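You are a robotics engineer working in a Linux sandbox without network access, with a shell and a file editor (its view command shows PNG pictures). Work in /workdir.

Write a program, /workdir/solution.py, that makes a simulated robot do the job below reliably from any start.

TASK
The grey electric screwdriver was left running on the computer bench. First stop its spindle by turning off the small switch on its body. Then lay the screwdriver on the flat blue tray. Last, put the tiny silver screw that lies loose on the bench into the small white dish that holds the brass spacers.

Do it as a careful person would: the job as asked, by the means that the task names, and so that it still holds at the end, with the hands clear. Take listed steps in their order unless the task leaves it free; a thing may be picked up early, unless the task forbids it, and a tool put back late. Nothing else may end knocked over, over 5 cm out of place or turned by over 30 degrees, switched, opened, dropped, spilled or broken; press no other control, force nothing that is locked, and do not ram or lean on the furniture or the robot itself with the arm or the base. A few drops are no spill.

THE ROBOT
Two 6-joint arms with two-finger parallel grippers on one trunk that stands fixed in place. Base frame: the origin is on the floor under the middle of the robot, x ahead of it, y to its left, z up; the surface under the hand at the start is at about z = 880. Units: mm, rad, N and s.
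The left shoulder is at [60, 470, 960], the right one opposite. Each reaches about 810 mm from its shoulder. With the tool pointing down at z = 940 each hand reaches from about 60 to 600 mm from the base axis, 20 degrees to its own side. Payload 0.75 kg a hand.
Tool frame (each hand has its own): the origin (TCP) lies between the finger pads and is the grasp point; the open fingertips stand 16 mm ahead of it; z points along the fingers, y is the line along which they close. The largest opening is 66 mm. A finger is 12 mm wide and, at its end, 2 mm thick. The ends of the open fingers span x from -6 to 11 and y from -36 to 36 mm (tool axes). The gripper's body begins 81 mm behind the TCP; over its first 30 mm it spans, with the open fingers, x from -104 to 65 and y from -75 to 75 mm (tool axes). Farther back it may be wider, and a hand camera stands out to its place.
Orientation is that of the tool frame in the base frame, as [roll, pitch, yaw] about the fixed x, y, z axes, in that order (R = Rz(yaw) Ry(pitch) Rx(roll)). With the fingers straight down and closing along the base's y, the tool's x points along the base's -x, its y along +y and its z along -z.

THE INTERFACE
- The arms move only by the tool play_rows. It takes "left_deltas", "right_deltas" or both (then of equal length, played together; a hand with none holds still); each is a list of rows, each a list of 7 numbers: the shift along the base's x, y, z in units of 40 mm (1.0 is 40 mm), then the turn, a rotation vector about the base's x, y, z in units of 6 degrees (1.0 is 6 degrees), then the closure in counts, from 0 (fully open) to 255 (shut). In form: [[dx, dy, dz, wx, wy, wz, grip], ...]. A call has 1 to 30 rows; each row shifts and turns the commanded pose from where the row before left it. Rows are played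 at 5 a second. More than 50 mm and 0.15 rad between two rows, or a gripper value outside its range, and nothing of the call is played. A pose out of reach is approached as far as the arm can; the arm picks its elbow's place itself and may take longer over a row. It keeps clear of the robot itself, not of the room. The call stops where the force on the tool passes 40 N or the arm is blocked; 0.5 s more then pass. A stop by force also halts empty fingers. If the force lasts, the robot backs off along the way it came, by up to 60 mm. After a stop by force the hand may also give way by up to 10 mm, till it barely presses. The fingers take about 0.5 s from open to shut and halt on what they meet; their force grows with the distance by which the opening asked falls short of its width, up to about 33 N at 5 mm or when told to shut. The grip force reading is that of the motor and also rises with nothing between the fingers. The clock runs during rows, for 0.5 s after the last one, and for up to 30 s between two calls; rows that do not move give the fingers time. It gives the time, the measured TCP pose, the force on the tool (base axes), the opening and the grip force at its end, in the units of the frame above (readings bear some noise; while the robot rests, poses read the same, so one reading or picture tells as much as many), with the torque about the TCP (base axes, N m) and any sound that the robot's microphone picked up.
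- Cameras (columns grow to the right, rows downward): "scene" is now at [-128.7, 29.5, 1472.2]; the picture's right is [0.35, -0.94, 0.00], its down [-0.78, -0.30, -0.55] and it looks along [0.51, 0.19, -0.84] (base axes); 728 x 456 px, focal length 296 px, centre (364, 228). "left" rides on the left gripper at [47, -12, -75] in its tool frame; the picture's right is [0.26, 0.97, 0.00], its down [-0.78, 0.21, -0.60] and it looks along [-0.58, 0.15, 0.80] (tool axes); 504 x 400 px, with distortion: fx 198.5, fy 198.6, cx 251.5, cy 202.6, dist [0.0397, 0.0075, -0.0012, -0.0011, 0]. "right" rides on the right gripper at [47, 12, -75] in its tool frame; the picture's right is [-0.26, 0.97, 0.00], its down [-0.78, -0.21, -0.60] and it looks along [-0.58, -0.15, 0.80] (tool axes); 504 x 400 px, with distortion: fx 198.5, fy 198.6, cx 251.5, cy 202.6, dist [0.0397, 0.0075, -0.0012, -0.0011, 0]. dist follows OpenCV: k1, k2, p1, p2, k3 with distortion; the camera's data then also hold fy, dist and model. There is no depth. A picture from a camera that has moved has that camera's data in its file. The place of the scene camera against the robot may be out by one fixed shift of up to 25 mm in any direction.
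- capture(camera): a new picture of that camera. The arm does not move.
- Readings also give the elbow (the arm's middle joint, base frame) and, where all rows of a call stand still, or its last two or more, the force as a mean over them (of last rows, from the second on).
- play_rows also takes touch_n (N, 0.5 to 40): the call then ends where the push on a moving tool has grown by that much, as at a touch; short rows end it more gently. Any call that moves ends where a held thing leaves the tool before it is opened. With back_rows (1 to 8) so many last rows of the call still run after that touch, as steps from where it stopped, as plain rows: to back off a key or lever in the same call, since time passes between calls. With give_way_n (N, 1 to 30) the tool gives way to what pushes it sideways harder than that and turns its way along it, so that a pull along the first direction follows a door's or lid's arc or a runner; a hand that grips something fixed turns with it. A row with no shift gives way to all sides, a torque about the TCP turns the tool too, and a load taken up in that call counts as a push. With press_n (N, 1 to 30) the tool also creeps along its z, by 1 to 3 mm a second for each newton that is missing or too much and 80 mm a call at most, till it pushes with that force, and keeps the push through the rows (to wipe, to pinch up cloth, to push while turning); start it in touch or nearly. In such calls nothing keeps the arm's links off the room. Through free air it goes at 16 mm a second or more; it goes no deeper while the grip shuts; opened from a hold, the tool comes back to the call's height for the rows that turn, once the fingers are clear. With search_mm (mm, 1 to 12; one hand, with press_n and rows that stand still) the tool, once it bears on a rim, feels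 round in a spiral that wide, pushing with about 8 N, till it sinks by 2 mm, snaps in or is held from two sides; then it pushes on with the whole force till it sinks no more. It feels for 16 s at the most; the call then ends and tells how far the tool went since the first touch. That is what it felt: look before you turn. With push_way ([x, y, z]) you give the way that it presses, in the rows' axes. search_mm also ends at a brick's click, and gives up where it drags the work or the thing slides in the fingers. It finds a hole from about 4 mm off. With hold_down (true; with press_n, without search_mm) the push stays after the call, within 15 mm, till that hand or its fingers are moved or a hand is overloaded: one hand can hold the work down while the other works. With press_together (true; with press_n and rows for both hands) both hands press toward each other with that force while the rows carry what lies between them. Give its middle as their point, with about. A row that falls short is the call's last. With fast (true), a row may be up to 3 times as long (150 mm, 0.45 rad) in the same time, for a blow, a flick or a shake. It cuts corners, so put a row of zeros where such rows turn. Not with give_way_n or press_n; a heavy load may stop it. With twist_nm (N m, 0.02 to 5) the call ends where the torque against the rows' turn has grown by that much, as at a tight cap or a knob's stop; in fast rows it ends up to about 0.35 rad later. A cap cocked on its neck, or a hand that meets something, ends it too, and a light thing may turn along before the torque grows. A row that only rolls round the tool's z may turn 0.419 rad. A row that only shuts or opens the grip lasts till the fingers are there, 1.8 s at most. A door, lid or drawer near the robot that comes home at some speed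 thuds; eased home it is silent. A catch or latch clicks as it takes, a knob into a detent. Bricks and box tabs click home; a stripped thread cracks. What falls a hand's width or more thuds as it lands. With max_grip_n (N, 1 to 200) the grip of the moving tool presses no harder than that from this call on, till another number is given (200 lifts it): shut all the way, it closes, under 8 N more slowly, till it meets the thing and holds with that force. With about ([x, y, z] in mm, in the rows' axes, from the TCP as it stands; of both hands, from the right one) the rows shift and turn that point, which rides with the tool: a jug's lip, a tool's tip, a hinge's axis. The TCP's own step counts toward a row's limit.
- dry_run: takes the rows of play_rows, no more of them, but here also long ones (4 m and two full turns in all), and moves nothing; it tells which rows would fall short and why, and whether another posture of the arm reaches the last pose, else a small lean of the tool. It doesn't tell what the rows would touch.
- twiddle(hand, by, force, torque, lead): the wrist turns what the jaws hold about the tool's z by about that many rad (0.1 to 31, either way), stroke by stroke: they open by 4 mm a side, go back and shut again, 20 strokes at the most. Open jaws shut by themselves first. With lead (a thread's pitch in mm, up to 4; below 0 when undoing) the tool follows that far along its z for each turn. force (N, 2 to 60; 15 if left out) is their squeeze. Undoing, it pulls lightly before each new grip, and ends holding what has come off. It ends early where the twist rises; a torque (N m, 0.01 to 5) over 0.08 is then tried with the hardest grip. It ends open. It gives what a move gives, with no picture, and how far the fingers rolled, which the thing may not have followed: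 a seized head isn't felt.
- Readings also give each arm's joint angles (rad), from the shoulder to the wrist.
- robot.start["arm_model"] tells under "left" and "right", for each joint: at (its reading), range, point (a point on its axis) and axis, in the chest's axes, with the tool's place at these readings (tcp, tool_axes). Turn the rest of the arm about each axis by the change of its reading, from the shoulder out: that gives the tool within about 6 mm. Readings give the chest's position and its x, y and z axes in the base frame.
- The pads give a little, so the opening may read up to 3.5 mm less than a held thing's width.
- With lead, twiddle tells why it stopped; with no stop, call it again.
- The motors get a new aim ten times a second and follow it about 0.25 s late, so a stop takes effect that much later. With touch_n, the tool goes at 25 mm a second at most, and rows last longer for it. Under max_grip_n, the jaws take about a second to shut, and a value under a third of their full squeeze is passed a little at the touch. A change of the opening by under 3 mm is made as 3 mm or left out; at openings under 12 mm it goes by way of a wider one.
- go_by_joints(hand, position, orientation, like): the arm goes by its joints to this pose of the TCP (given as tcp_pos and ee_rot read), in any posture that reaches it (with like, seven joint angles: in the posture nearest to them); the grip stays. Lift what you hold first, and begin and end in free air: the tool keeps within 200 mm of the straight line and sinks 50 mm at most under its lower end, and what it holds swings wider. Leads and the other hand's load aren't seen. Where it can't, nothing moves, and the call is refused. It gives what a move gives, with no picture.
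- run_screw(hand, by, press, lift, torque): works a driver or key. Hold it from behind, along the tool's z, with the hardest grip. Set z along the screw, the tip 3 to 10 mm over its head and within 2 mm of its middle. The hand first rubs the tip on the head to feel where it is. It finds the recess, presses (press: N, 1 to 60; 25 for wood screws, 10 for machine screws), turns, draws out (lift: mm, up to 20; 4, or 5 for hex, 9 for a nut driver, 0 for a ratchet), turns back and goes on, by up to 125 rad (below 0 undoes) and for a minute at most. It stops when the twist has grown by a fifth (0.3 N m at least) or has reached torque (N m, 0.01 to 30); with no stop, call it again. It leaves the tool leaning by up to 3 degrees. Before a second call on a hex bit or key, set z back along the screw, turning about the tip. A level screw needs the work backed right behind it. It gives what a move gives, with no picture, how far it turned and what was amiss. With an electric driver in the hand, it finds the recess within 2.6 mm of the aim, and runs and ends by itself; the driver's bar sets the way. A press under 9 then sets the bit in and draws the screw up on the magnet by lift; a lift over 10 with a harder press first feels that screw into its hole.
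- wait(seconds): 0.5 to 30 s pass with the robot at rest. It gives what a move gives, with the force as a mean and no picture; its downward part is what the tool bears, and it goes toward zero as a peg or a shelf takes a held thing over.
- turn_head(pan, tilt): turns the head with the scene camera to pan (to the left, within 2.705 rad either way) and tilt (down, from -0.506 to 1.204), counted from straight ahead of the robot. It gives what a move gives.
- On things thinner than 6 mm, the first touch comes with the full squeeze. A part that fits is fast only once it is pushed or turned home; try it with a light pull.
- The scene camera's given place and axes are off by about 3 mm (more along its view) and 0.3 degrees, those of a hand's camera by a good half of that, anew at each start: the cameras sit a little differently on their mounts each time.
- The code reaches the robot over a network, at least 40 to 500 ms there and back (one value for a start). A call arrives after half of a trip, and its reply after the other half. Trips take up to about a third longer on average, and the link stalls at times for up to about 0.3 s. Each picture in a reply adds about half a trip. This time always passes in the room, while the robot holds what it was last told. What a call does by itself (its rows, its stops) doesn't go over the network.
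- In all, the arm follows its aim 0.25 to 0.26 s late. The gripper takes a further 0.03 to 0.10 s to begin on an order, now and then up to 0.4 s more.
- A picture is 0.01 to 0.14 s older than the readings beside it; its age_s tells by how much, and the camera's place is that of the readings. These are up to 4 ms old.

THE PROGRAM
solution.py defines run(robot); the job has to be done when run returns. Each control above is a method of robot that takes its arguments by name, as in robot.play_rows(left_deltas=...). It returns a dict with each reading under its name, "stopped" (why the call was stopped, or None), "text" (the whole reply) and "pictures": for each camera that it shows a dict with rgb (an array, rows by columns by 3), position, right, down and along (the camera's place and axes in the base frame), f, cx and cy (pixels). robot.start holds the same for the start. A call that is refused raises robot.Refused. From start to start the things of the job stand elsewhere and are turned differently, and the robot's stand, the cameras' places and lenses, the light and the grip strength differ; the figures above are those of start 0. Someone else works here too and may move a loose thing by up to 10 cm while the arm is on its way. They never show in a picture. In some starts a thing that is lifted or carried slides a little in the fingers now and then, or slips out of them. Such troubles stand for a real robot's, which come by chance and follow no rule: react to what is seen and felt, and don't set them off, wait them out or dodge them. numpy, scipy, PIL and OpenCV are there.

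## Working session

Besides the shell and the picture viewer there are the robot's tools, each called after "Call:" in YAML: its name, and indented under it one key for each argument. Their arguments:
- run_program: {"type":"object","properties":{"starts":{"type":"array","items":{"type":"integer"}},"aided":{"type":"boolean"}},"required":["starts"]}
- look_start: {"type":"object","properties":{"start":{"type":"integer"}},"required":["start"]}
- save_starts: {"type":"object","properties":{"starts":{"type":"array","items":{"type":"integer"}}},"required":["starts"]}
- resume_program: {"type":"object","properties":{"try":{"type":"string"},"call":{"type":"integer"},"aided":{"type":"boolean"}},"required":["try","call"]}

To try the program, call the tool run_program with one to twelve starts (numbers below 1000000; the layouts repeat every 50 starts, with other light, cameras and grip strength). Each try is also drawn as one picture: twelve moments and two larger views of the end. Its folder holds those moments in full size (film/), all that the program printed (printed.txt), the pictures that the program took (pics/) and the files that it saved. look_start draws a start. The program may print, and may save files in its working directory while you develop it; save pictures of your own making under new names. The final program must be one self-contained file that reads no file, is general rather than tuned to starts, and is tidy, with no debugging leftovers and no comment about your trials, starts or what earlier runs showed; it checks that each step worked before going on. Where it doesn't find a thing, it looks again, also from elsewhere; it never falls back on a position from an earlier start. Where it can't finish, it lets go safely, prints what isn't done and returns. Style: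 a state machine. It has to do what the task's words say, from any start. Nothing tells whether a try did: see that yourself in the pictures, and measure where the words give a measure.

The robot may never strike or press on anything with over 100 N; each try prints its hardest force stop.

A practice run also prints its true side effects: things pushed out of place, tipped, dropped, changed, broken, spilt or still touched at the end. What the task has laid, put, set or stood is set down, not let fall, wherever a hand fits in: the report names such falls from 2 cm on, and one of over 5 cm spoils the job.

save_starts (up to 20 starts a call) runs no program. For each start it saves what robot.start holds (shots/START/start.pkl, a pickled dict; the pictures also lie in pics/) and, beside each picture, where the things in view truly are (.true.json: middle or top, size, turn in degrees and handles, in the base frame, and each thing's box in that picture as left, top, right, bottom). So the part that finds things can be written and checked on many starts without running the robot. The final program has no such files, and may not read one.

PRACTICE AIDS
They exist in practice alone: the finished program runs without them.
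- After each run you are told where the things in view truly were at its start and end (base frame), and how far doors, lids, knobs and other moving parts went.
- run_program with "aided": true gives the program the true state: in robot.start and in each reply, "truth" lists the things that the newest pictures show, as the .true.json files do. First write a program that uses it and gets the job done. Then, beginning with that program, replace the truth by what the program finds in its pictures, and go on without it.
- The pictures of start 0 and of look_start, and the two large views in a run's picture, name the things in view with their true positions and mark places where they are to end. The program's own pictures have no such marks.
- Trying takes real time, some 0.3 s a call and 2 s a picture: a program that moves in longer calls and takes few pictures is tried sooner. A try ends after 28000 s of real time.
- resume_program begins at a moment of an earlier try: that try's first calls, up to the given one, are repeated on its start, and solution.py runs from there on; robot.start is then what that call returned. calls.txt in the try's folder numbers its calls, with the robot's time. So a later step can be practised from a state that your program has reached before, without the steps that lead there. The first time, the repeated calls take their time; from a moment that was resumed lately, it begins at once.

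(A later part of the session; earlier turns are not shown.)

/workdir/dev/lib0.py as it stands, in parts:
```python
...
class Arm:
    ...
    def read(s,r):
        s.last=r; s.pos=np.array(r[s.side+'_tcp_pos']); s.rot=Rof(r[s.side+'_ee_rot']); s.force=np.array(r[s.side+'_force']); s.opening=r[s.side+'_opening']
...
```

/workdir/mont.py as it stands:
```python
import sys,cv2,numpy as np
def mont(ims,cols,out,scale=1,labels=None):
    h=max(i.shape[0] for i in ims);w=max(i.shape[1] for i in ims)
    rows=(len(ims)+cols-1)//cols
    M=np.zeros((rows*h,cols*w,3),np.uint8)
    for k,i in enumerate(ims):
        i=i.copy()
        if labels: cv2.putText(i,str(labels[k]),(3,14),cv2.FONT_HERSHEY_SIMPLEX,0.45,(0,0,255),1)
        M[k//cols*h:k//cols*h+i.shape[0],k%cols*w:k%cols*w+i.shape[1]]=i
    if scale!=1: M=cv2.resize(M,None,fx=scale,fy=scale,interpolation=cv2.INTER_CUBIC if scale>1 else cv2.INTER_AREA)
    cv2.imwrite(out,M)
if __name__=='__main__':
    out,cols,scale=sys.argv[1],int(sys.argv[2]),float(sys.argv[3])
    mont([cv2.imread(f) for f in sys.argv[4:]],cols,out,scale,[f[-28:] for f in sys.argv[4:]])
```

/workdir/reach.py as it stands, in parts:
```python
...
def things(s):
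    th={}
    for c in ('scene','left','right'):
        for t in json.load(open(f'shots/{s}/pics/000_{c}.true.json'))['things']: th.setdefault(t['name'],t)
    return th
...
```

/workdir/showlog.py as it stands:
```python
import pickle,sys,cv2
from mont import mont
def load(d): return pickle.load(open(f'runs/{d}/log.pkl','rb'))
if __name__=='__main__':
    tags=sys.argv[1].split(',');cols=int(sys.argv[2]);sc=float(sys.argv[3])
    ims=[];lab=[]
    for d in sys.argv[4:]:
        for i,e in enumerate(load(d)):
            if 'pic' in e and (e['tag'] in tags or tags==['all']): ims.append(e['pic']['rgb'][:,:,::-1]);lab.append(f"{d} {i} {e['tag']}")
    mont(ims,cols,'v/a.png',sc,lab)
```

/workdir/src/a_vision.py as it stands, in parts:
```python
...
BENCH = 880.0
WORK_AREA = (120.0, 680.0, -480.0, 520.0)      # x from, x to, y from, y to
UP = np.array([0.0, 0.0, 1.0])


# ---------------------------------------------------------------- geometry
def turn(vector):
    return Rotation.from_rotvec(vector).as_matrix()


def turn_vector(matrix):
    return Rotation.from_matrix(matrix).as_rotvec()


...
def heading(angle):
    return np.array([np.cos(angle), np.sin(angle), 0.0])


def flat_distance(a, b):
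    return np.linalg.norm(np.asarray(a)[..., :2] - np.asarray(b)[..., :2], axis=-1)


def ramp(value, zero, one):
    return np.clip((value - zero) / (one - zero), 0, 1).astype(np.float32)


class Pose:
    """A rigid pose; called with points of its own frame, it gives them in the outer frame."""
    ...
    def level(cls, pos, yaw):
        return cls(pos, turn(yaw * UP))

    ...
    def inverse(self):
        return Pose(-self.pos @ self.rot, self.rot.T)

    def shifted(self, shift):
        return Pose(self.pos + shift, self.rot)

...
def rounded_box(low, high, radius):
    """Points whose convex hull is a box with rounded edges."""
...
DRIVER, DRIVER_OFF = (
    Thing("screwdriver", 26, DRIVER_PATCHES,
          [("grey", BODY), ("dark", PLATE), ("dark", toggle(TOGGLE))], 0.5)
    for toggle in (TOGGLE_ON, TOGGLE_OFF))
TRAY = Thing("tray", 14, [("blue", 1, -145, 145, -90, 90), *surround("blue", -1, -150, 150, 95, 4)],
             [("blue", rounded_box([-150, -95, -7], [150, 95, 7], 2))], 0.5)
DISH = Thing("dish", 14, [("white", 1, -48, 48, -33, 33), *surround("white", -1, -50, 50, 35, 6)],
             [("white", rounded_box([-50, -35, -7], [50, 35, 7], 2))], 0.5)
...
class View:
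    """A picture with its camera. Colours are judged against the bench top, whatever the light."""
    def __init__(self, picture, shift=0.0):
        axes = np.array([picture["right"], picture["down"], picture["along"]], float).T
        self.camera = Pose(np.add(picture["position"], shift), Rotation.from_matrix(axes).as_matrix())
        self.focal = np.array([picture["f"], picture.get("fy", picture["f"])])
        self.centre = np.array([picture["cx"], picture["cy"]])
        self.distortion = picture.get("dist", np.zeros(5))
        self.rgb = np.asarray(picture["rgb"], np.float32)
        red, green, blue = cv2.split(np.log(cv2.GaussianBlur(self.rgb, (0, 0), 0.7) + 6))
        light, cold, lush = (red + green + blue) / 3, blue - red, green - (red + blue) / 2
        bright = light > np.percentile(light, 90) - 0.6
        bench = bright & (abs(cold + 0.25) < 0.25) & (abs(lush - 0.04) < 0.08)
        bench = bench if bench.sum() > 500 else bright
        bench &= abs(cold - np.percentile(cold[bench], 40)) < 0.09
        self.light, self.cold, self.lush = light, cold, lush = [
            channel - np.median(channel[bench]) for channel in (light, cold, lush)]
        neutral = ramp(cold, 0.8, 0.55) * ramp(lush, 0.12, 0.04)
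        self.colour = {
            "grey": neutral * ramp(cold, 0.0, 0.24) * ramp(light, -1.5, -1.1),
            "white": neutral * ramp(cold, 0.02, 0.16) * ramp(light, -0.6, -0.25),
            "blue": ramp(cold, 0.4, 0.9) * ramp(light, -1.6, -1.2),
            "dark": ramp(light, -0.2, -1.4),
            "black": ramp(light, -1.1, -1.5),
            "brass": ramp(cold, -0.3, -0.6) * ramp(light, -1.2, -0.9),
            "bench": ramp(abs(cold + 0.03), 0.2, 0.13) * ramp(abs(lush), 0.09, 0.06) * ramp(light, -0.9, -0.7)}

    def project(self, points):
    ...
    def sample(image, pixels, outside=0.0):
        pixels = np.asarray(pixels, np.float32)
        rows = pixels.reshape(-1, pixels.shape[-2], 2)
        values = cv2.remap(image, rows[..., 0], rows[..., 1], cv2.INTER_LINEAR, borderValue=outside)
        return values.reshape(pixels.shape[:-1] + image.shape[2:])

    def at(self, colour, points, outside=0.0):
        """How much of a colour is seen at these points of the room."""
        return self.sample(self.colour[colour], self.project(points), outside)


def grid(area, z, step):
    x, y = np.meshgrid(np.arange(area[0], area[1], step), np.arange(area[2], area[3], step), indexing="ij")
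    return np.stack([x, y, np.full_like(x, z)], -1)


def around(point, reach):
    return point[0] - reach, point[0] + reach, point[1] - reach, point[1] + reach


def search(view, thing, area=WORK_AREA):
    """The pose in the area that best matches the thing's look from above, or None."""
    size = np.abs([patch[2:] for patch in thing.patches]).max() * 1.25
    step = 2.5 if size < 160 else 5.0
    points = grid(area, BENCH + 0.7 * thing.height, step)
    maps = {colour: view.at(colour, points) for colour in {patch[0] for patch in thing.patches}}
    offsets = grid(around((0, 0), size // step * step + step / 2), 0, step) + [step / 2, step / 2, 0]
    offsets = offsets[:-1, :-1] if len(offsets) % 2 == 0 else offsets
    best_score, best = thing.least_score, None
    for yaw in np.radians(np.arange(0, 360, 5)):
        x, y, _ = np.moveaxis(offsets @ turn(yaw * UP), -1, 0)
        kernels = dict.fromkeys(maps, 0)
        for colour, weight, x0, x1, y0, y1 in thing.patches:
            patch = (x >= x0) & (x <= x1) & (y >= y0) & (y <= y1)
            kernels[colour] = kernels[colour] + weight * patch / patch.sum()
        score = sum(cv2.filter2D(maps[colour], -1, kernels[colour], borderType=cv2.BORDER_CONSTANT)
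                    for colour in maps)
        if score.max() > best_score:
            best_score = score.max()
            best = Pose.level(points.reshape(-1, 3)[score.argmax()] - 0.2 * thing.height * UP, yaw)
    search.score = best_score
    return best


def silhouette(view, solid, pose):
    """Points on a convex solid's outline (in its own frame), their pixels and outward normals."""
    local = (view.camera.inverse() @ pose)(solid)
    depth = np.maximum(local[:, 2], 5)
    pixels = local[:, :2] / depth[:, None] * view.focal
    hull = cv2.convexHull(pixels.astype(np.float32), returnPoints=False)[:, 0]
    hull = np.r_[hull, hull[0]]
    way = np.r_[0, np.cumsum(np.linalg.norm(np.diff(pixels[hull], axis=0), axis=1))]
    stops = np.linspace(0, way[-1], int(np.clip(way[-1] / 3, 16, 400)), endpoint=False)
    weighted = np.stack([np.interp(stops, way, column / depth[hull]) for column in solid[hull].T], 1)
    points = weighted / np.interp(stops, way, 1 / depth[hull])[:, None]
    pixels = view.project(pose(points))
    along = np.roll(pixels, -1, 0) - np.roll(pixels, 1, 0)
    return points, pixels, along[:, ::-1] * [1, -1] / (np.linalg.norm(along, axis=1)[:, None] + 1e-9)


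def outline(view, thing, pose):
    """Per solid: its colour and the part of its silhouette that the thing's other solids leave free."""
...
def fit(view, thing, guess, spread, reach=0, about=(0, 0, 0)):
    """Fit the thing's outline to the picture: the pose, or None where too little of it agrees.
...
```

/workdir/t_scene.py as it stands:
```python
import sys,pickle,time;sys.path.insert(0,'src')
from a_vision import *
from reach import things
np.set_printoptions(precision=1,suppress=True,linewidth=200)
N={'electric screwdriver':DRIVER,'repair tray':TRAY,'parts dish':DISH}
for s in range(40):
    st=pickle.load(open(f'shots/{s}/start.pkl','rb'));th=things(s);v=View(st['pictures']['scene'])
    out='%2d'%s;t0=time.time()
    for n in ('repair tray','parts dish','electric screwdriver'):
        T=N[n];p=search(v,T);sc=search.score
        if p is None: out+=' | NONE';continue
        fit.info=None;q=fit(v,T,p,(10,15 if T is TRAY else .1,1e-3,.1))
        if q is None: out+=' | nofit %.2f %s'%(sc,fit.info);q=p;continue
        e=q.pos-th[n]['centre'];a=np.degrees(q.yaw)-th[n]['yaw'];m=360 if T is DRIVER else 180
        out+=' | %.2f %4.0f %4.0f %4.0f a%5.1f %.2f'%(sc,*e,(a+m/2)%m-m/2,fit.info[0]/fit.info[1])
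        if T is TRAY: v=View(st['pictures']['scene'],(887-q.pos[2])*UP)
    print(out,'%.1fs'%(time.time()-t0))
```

```bash
cd /workdir; sed -i 's/(10,15 if T is TRAY else .1,1e-3,.1)/(10,.1,1e-3,.1)/' t_scene.py; python3 t_scene.py | awk -F'|' '{split($2,a," ");split($3,b," ");split($4,c," "); printf "%s: %s %s / %s %s / %s %s    ", $1,a[2],a[3],b[2],b[3],c[2],c[3]; if(NR%3==0)print ""}'; cat truecam.py | head -30
```

```text
 0 : 0.99 (np.int64(58), / -7 11 / -10 8     1 : 6 13 / 5 12 / 5 13     2 : -17 -7 / -12 -9 / -14 -8    
 3 : 0.99 (np.int64(56), / 9 -15 / 7 -17     4 : 0.96 (np.int64(53), / -9 13 / -14 14     5 : 1.00 (np.int64(63), / -15 6 / -15 9    
 6 : 0.96 (np.int64(64), / -7 12 / -9 13     7 : 1.00 (np.int64(61), / -5 10 / -6 14     8 : 0.99 (np.int64(58), / 3 -4 / 2 -1    
 9 : 1.00 (np.int64(73), / -7 14 / -10 12    10 : 0.99 (np.int64(64), / -2 14 / -3 11    11 : 1.00 (np.int64(60), / -12 -5 / -13 -4    
12 : 0.84 (np.int64(46), / -16 -13 / -20 -15    13 : 0.99 (np.int64(52), / -7 15 / -10 13    14 : 0.99 (np.int64(63), / -6 -10 / -8 -11    
15 : -1 -12 / -1 -12 / -0 -11    16 : 0.99 (np.int64(51), / 9 -12 / 7 -8    17 : 0.91 (np.int64(39), / -16 -2 / 1.12 (np.int64(12),    
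18 : 0.99 (np.int64(61), / -18 2 / -19 3    19 : 0.90 (np.int64(60), / 6 6 / 4 5    20 : 1.00 (np.int64(63), / -5 12 / -8 12    
21 : 1.00 (np.int64(54), / 13 11 / 12 14    22 : 0.99 (np.int64(54), / -6 16 / -7 14    23 : 0.99 (np.int64(55), / 8 -3 / 4 -0    
24 : 0.97 (np.int64(60), / -15 -16 / -20 -14    25 : 0.99 (np.int64(65), / 3 -11 / 1.28 (np.int64(32),    26 : 1.00 (np.int64(59), / 3 9 / 0 9    
27 : 0.99 (np.int64(75), / -14 2 / -17 4    28 : 1.00 (np.int64(62), / 7 -2 / 4 -5    29 : 1.00 (np.int64(52), / 0 -17 / -4 -21    
30 : 1.00 (np.int64(72), / -7 8 / -9 11    31 : 1.00 (np.int64(66), / -20 -9 / -23 -10    32 : 0.99 (np.int64(63), / -0 9 / -2 7    
33 : 0.98 (np.int64(63), / -7 -1 / -9 -2    34 : 0.99 (np.int64(51), / 11 3 / 10 4    35 : 0.99 (np.int64(60), / -14 -12 / -17 -12    
36 : 1.00 (np.int64(68), / -17 -8 / -20 -8    37 : 0.99 (np.int64(63), / -12 9 / -16 9    38 : 1.00 (np.int64(72), / -0 3 / -3 4    
39 : 1.00 (np.int64(68), / -22 1 / -23 -1    import json,pickle,glob,numpy as np,cv2
from scipy.optimize import least_squares
from scipy.spatial.transform import Rotation as Rot
def camR(p): 
    R=np.array([p['right'],p['down'],p['along']],float).T
    u,_,v=np.linalg.svd(R);return u@v
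def proj(p,R,t,X):
    Y=(np.atleast_2d(X)-t)@R
    x=Y[:,0]/Y[:,2];y=Y[:,1]/Y[:,2]
    if 'dist' in p:
        k1,k2,p1,p2,_=p['dist'];r2=x*x+y*y;s=1+k1*r2+k2*r2*r2
        x,y=x*s+2*p1*x*y+p2*(r2+2*x*x),y*s+p1*(r2+2*y*y)+2*p2*x*y
    return np.c_[p['f']*x+p['cx'],p.get('fy',p['f'])*y+p['cy']]
def corners(t):
    a=np.radians(t['yaw']);R=Rot.from_euler('z',a).as_matrix()
    s=np.array(t['size'])/2
    if t['name']=='network plug': s=np.array([14,42,12])/2
    return np.array([[i,j,k] for i in(-1,1) for j in (-1,1) for k in (-1,1)])*s@R.T+t['centre']
def solve(p,things):
    R0=camR(p);t0=np.array(p['position'],float)
    H,W=400,504
    use=[t for t in things if 'box' in t and t['box'][0]>0 and t['box'][1]>0 and t['box'][2]<W and t['box'][3]<H]
    def res(x):
        R=Rot.from_rotvec(x[:3]).as_matrix()@R0;t=t0+x[3:]
        r=[]
        for th in use:
            b=np.array(th['box'],float)
            if th['name'] in('brass board spacer','hex screw','cable lug','network plug','electric screwdriver switch','cable tester power switch','air duster switch'):
                r+=list(proj(p,R,t,th['centre'])[0]-(b[:2]+b[2:])/2)
            elif th['name'] in ('parts dish',):
```

```bash
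cd /workdir; cat > viz.py <<'E'
import sys;sys.path.insert(0,'src')
from a_vision import *
def draw(v,thing,pose,k=2,crop=None,im=None):
    if im is None: im=cv2.resize(v.rgb[...,::-1].astype(np.uint8),None,fx=k,fy=k,interpolation=cv2.INTER_CUBIC)
    for c,X,uv,n in outline(v,thing,pose):
        for u in uv: cv2.circle(im,tuple(((u+.5)*k).round().astype(int).tolist()),1,(0,0,255),-1)
    if crop:
        c=(v.project(pose.pos)*k).astype(int);im=np.pad(im,((crop,crop),(crop,crop),(0,0)))[c[1]:c[1]+2*crop,c[0]:c[0]+2*crop]
    return im
def tp(t): return Pose.level(t['centre'],np.radians(t['yaw']))
E
python3 - <<'E'
from viz import *
import pickle
from reach import things
from showlog import load
from mont import mont
ims=[]
for s in (0,5):
    st=pickle.load(open(f'shots/{s}/start.pkl','rb'));v=View(st['pictures']['scene'])
    p=search(v,TRAY);q=fit(v,TRAY,p,(10,15,1e-3,.1));ims.append(draw(v,TRAY,q,5,350))
for d,i in(('005_start3',11),('005_start12',12)):
    e=load(d)[i];v=View(e['pic']);t=[t for t in e['truth'] if t['name']=='repair tray'][0]
    q=fit(v,TRAY,tp(t),(10,10,.05,.05),30);print(fit.info,q and q.pos-t['centre']);ims.append(draw(v,TRAY,q or tp(t),2)[:700,150:850])
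mont(ims,2,'v/a.png')
E
```

```text
(np.int64(148), np.int64(149), 400) [-5.96233292  9.8889727   0.11685569]
(np.int64(119), np.int64(125), 400) [ 1.57536582 -1.67985612 -0.01731307]
```

View /workdir/v/a.png

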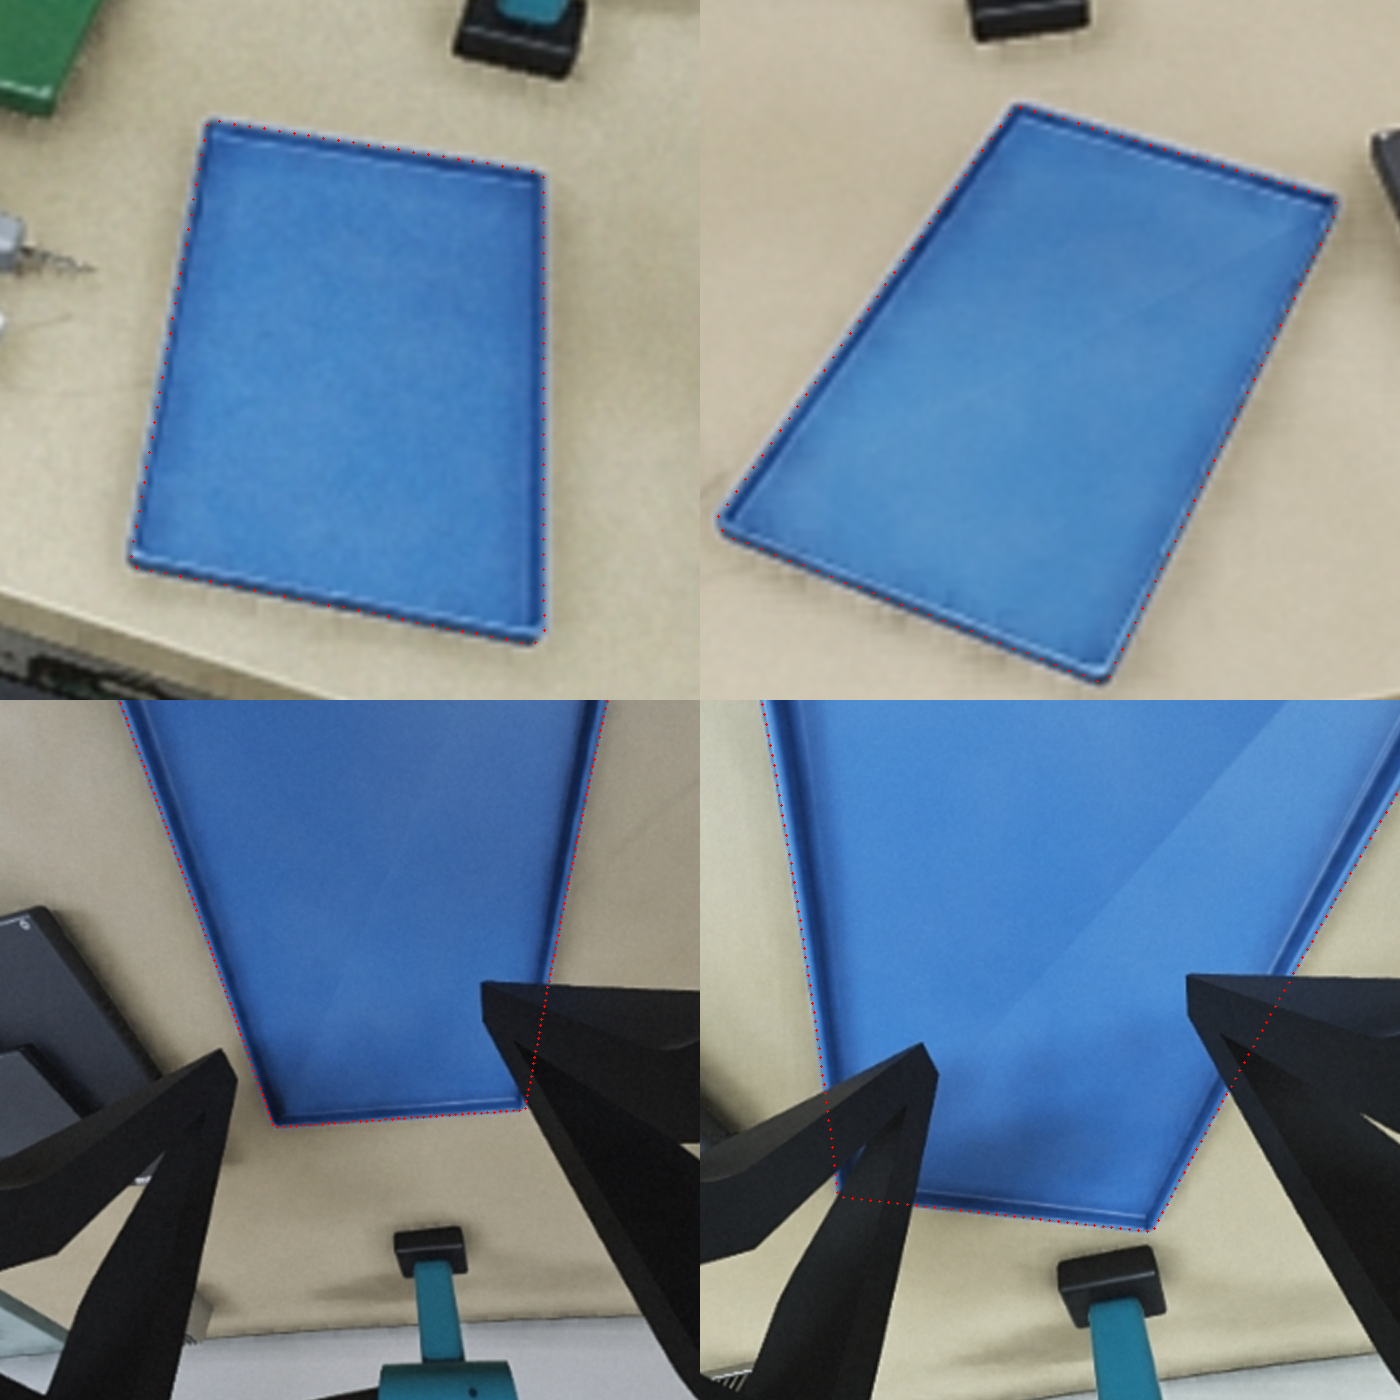

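```bash
cd /workdir; python3 - <<'E'
from viz import *
import pickle
from reach import things
from mont import mont
ims=[];lab=[]
for s in range(40):
    st=pickle.load(open(f'shots/{s}/start.pkl','rb'));v=View(st['pictures']['scene']);th=things(s)
    p=search(v,DISH);q=fit(v,DISH,p,(10,.1,1e-3,.1)) or p;sh=q.pos-th['parts dish']['centre']
    if 'hex screw' not in th: print(s,'no screw');continue
    c=th['hex screw']['centre']+sh
    o=v.sample(v.rgb,v.project(grid(around(c,60),883,0.65)))[::-1,::-1,::-1]
    ims.append(o.astype(np.uint8));lab.append(s)
mont(ims,8,'v/a.png',1,lab)
d=[]
for s in range(40):
    th=things(s);t=th['electric screwdriver'];a=np.radians(t['yaw']);g=np.array(t['centre'])-20*heading(a)
    d.append((int(t['yaw']),int(flat_distance(g,[60,470])),int(flat_distance(g,[60,-470])),s))
print(sorted(d))
E
```

```text
20 no screw
[(-177, 489, 687, 34), (-124, 507, 749, 18), (-107, 460, 884, 11), (-107, 467, 787, 3), (-106, 430, 853, 28), (-96, 489, 848, 29), (-91, 416, 768, 0), (-89, 414, 833, 14), (-89, 487, 785, 32), (-88, 618, 670, 12), (-83, 456, 795, 22), (-72, 604, 665, 17), (-57, 457, 717, 13), (-56, 429, 726, 9), (77, 490, 642, 1), (80, 432, 758, 25), (80, 476, 709, 16), (81, 440, 713, 5), (84, 405, 757, 30), (86, 499, 720, 2), (88, 458, 744, 7), (88, 564, 756, 8), (90, 489, 737, 36), (90, 489, 737, 38), (90, 520, 780, 27), (90, 527, 782, 21), (90, 528, 764, 4), (90, 628, 645, 24), (91, 450, 828, 31), (91, 463, 762, 23), (91, 534, 658, 6), (92, 503, 736, 37), (96, 412, 806, 35), (101, 522, 754, 26), (108, 507, 674, 20), (118, 576, 700, 19), (126, 484, 722, 10), (127, 465, 754, 33), (165, 495, 640, 15), (167, 382, 733, 39)]
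```

View /workdir/v/a.png

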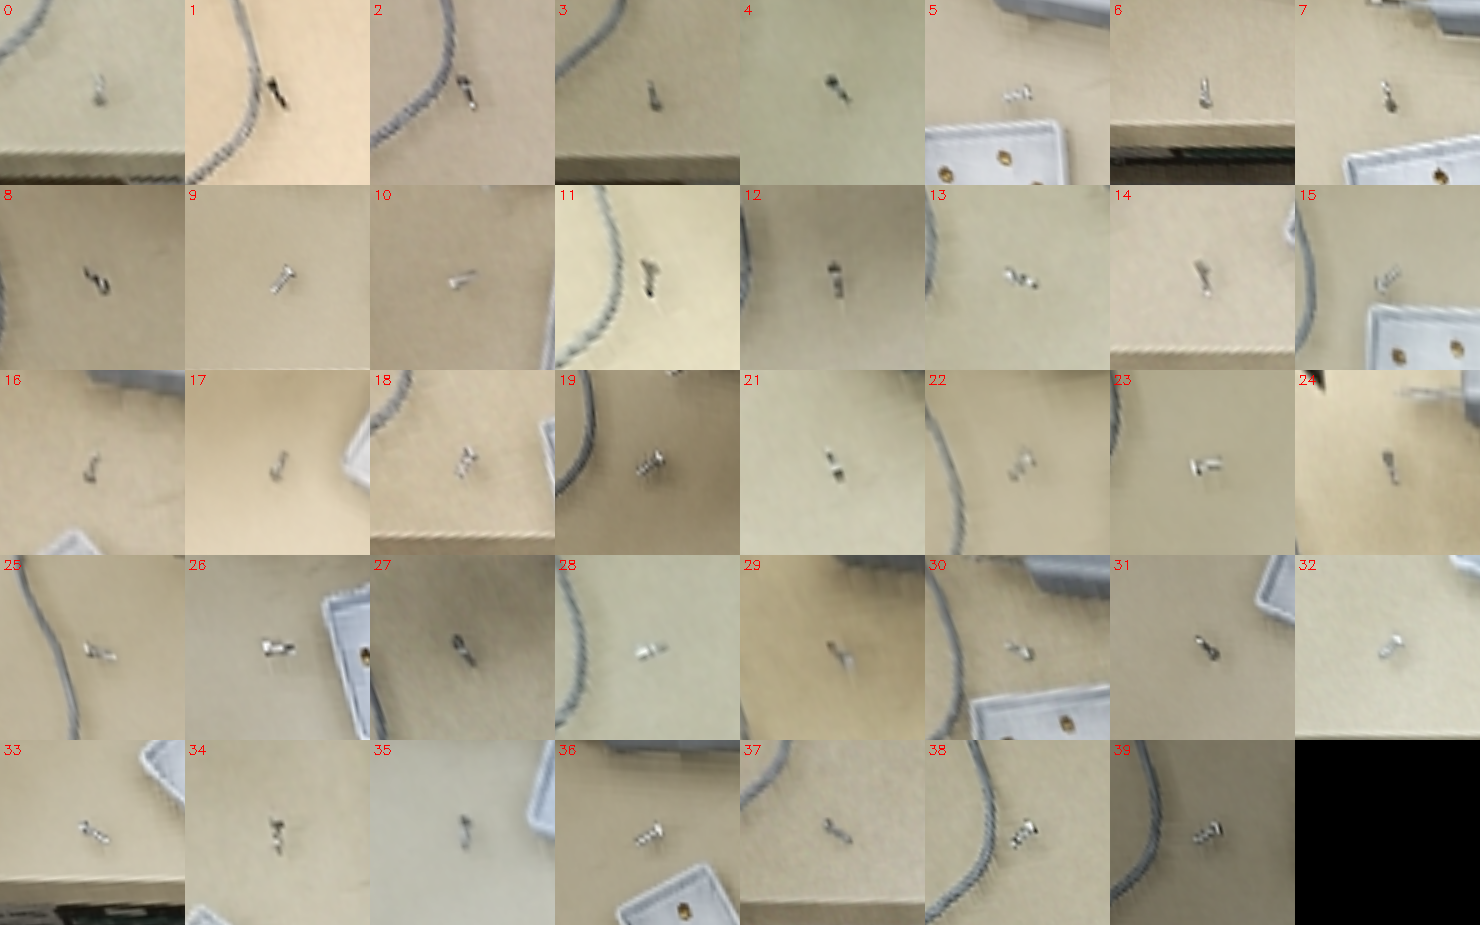

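```bash
cd /workdir; python3 - <<'E'
from viz import *
from reach import things
import collections
np.set_printoptions(precision=0,suppress=True,linewidth=200)
B=collections.defaultdict(list)
for s in range(40):
    th=things(s)
    for n,t in th.items():
        if 'size' in t and 'foot_top_z' in t and t['foot_top_z'][1]>905 and t['centre'][0]<760 and abs(t['centre'][1])<800:
            P=tp(t)(rounded_box(-np.array(t['size'])/2,np.array(t['size'])/2,0))
            ds=flat_distance(P,th['hex screw']['centre']).min() if 'hex screw' in th else 999
            B[n].append([P[:,0].min(),P[:,0].max(),P[:,1].min(),P[:,1].max(),t['foot_top_z'][1],ds])
for n,b in B.items():
    b=np.array(b);print('%-28s'%n,len(b),'xmin',b[:,0].min().round(),b[:,0].max().round(),'ymin',b[:,2].min().round(),b[:,2].max().round(),'ymax',b[:,3].min().round(),b[:,3].max().round(),'top',b[:,4].max(),'screw',b[:,5].min().round())
import pickle
S=np.array([pickle.load(open(f'shots/{s}/start.pkl','rb'))['left_tcp_pos']+pickle.load(open(f'shots/{s}/start.pkl','rb'))['right_tcp_pos'] for s in range(40)]);print(S.min(0),S.max(0))
for s in range(0,40,5):
    th=things(s);import json
    T=json.load(open(f'shots/{s}/pics/000_scene.true.json'))['things']
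    print([np.round(tp(th['parts dish']).inverse()(t['centre'])[:2]).tolist() for t in T if 'spacer' in t['name']])
E
```

```text
electric screwdriver         40 xmin 227.0 499.0 ymin -77.0 192.0 ymax 109.0 376.0 top 906.0 screw 27.0
laptop base                  31 xmin 293.0 343.0 ymin -630.0 -530.0 ymax -330.0 -230.0 top 910.0 screw 486.0
crimping press               9 xmin 498.0 548.0 ymin 70.0 120.0 ymax 190.0 240.0 top 1010.0 screw 148.0
cable tester                 5 xmin 603.0 603.0 ymin 315.0 365.0 ymax 445.0 495.0 top 929.0 screw 279.0
hard disk                    7 xmin 287.0 362.0 ymin 629.0 729.0 ymax 731.0 831.0 top 1039.0 screw 360.0
disk rack                    1 xmin 274.0 274.0 ymin 666.0 666.0 ymax 794.0 794.0 top 942.0 screw 349.0
air duster                   2 xmin 640.0 690.0 ymin -390.0 -290.0 ymax -220.0 -120.0 top 1048.0 screw 423.0
[ 245.   74. 1128.  271. -471. 1128.] [ 381.  464. 1202.  309.  -50. 1159.]
[[30.0, -6.0], [11.0, 15.0], [-7.0, -13.0], [-28.0, 6.0]]
[[-29.0, 7.0], [10.0, 16.0]]
[[-6.0, -13.0], [31.0, -6.0], [-29.0, 6.0], [10.0, 16.0]]
[[-7.0, -13.0], [-29.0, 7.0], [31.0, -7.0], [10.0, 15.0]]
[[31.0, -6.0]]
[[10.0, 15.0], [31.0, -6.0]]
[[-30.0, 6.0], [-6.0, -13.0], [11.0, 15.0], [31.0, -6.0]]
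[[-29.0, 6.0], [-7.0, -13.0], [10.0, 15.0], [31.0, -6.0]]
```

```bash
cd /workdir; python3 - <<'E'
import re
s=open('src/a_vision.py').read()
old=s[s.index('def search('):s.index('def silhouette(')]
new='''def search(view, thing, area=WORK_AREA, yaws=EVERY_WAY):
    """The pose on the bench that best matches the thing's look from above, or None."""
    size = np.abs([patch[2:] for patch in thing.patches]).max()
    step = size / 40
    points = grid(area, BENCH + 0.7 * thing.height, step)
    maps = {colour: view.at(colour, points) for colour in {patch[0] for patch in thing.patches}}
    offsets = grid((-50, 51, -50, 51), 0.0, 1.0) * step
    best_score, best = thing.least_score, None
    for yaw in yaws:
        x, y, _ = np.moveaxis(offsets @ turn(yaw * UP), -1, 0)
        kernels = dict.fromkeys(maps, 0)
        for colour, weight, x0, x1, y0, y1 in thing.patches:
            patch = (x >= x0) & (x <= x1) & (y >= y0) & (y <= y1)
            kernels[colour] = kernels[colour] + weight * patch / patch.sum()
        score = sum(cv2.filter2D(maps[colour], -1, kernels[colour], borderType=cv2.BORDER_CONSTANT)
                    for colour in maps)
        if score.max() > best_score:
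            best_score = score.max()
            best = Pose.level(points.reshape(-1, 3)[score.argmax()] - 0.2 * thing.height * UP, yaw)
    search.score = best_score
    return best


'''
s=s.replace(old,new).replace('UP = np.array([0.0, 0.0, 1.0])\n','UP = np.array([0.0, 0.0, 1.0])\nEVERY_WAY = np.radians(np.arange(0, 360, 5))\n')
s=s.replace('"blue": ramp(cold, 0.4, 0.9)','"blue": ramp(cold, 0.25, 0.8)')
open('src/a_vision.py','w').write(s)
E
cat > t_hand.py <<'E'
from viz import *
from showlog import load
from mont import mont
np.set_printoptions(precision=1,suppress=True,linewidth=200)
ims=[]
for d in ('005_start1','005_start3','005_start4','005_start12'):
    for i,e in enumerate(load(d)):
        if e['tag'] not in('driver','dish','tray'): continue
        n,T={'driver':('electric screwdriver',DRIVER),'dish':('parts dish',DISH),'tray':('repair tray',TRAY)}[e['tag']]
        t=[t for t in e['truth'] if t['name']==n]
        if not t: continue
        g=tp(t[0]).shifted([20,-15,0]);v=View(e['pic']);T.least_score=0.2
        p=search(v,T,around(g.pos,200),g.yaw+np.radians(np.arange(-30,31,5)))
        if p is None: print(d,i,e['tag'],'none');continue
        q=fit(v,T,p,(15,10,.06,.08),20)
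        print(d,i,e['tag'],'%.2f'%search.score,p.pos-t[0]['centre'],[int(k) for k in fit.info],q and (q.pos-t[0]['centre'],np.degrees(turn_vector(q.rot@tp(t[0]).rot.T))))
        ims.append(draw(v,T,q or p,1))
mont(ims,6,'v/a.png',.5)
E
python3 t_hand.py
```

```text
005_start1 3 driver 0.95 [-6.2 -1.3  0. ] [113, 118, 192] (array([-6.5, -1.2, -3.7]), array([-0.7,  1.4, -1.8]))
005_start1 4 driver 0.89 [-3.3  1.6  0. ] [139, 149, 253] (array([-4.1,  0.6, -3.2]), array([-0.5,  2. , -1.6]))
005_start1 5 driver 0.92 [-3.3  1.6  0. ] [141, 154, 258] (array([-3.9,  0.9, -3.5]), array([-0.3,  2. , -1.6]))
005_start1 9 dish 0.85 [-10.   -0.5   0. ] [120, 143, 152] (array([-7.7, -0.4,  2.4]), array([-0.4,  1.9, -1.7]))
005_start1 10 dish 0.69 [-8.4  1.1  0. ] [134, 153, 186] (array([-4.7,  0.6,  1.6]), array([-0.6,  2.1, -1.3]))
005_start1 11 tray 0.83 [ 0.4 10.5  0. ] [144, 149, 370] (array([-9.4, 10.8,  3.3]), array([1.7, 1.5, 0.4]))
005_start1 12 tray 0.71 [ 0.4 10.5  0. ] [92, 94, 400] (array([-8.2,  7.9,  3.2]), array([2.1, 1.2, 0.1]))
005_start3 3 driver 1.21 [-0.4  1.6  0. ] [138, 140, 181] (array([-2.1,  0.6, -0.9]), array([1.4, 2.4, 0.8]))
005_start3 4 driver 1.05 [-3.3 -1.2  0. ] [146, 153, 255] (array([-1.3,  1.2, -1.2]), array([1. , 1.6, 1. ]))
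005_start3 5 driver 1.05 [-3.3 -1.2  0. ] [148, 154, 263] (array([-1.2,  1.1, -0.6]), array([1.3, 1.8, 1. ]))
005_start3 9 dish 0.83 [ 1.5 -0.5  0. ] [112, 124, 148] (array([-0.1,  3.2,  2.7]), array([0.9, 0.9, 0.8]))
005_start3 10 dish 0.67 [-1.8  4.5  0. ] [124, 139, 181] (array([1.4, 4.1, 1.3]), array([0.6, 0.7, 1. ]))
005_start3 11 tray 0.72 [20.9  6.4  0. ] [148, 149, 400] (array([-6.1,  9.8,  1.1]), array([ 2.6,  1.6, -0.4]))
005_start3 12 tray 0.67 [45.5  2.3  0. ] [101, 157, 400] (array([45.4,  1.4, -0.2]), array([ 0.2,  1.8, -1. ]))
005_start4 3 driver 0.99 [-3.3 -1.2  0. ] [70, 74, 193] (array([-4. , -3.7, -5. ]), array([-1.2,  0.9, -0.1]))
005_start4 4 driver 0.85 [-0.4 10.2  0. ] [98, 100, 277] (array([-2.2, -1.9, -4. ]), array([-1.8,  1.1,  0.3]))
005_start4 5 driver 0.98 [-3.3  1.6  0. ] [97, 101, 263] (array([-2.7, -1.7, -4.2]), array([-1.7,  2.4,  0.3]))
005_start4 9 dish 0.77 [-8.4 -5.4  0. ] [117, 141, 151] (array([-6.7, -3.4,  2.7]), array([-3.3,  1.9,  0.3]))
005_start4 10 dish 0.61 [-10.   -5.4   0. ] [128, 155, 187] (array([-4.5, -2.1,  1.9]), array([-3.3,  2. ,  0.6]))
005_start4 11 tray 0.80 [  8.6 -10.    0. ] [170, 175, 381] (array([ -2.4, -10.7,   2.3]), array([-2. ,  1.4,  2.7]))
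005_start4 12 tray 0.69 [16.8 -5.9  0. ] [71, 93, 400] (array([ -8.4, -15.7,  -0.4]), array([ 1.6, -2. ,  6.7]))
005_start12 3 driver 0.75 [ -3.3 -32.6   0. ] [12, 141, 194] None
005_start12 4 driver 0.88 [  5.3 -44.    0. ] [89, 165, 203] None
005_start12 5 driver 0.83 [-154.3 -195.1    0. ] [89, 165, 203] None
005_start12 9 dish 0.74 [-3.4 -2.1  0. ] [92, 101, 151] (array([-1.6, -0.2,  2.2]), array([-0.1,  0.4,  0.7]))
005_start12 10 dish 0.47 [-29.8  -5.4   0. ] [84, 134, 295] (array([-35.2,  -3.3,   0.8]), array([0.1, 0.1, 0.8]))
005_start12 11 tray 0.82 [ 33.2 -18.2   0. ] [162, 164, 358] (array([ 3.4, -3.6,  0.4]), array([-1.4, -1.5, -0.8]))
005_start12 12 tray 0.71 [ 20.9 -10.    0. ] [121, 125, 400] (array([ 1.6, -1.8,  0.5]), array([-1.3, -1.5, -0.3]))
```

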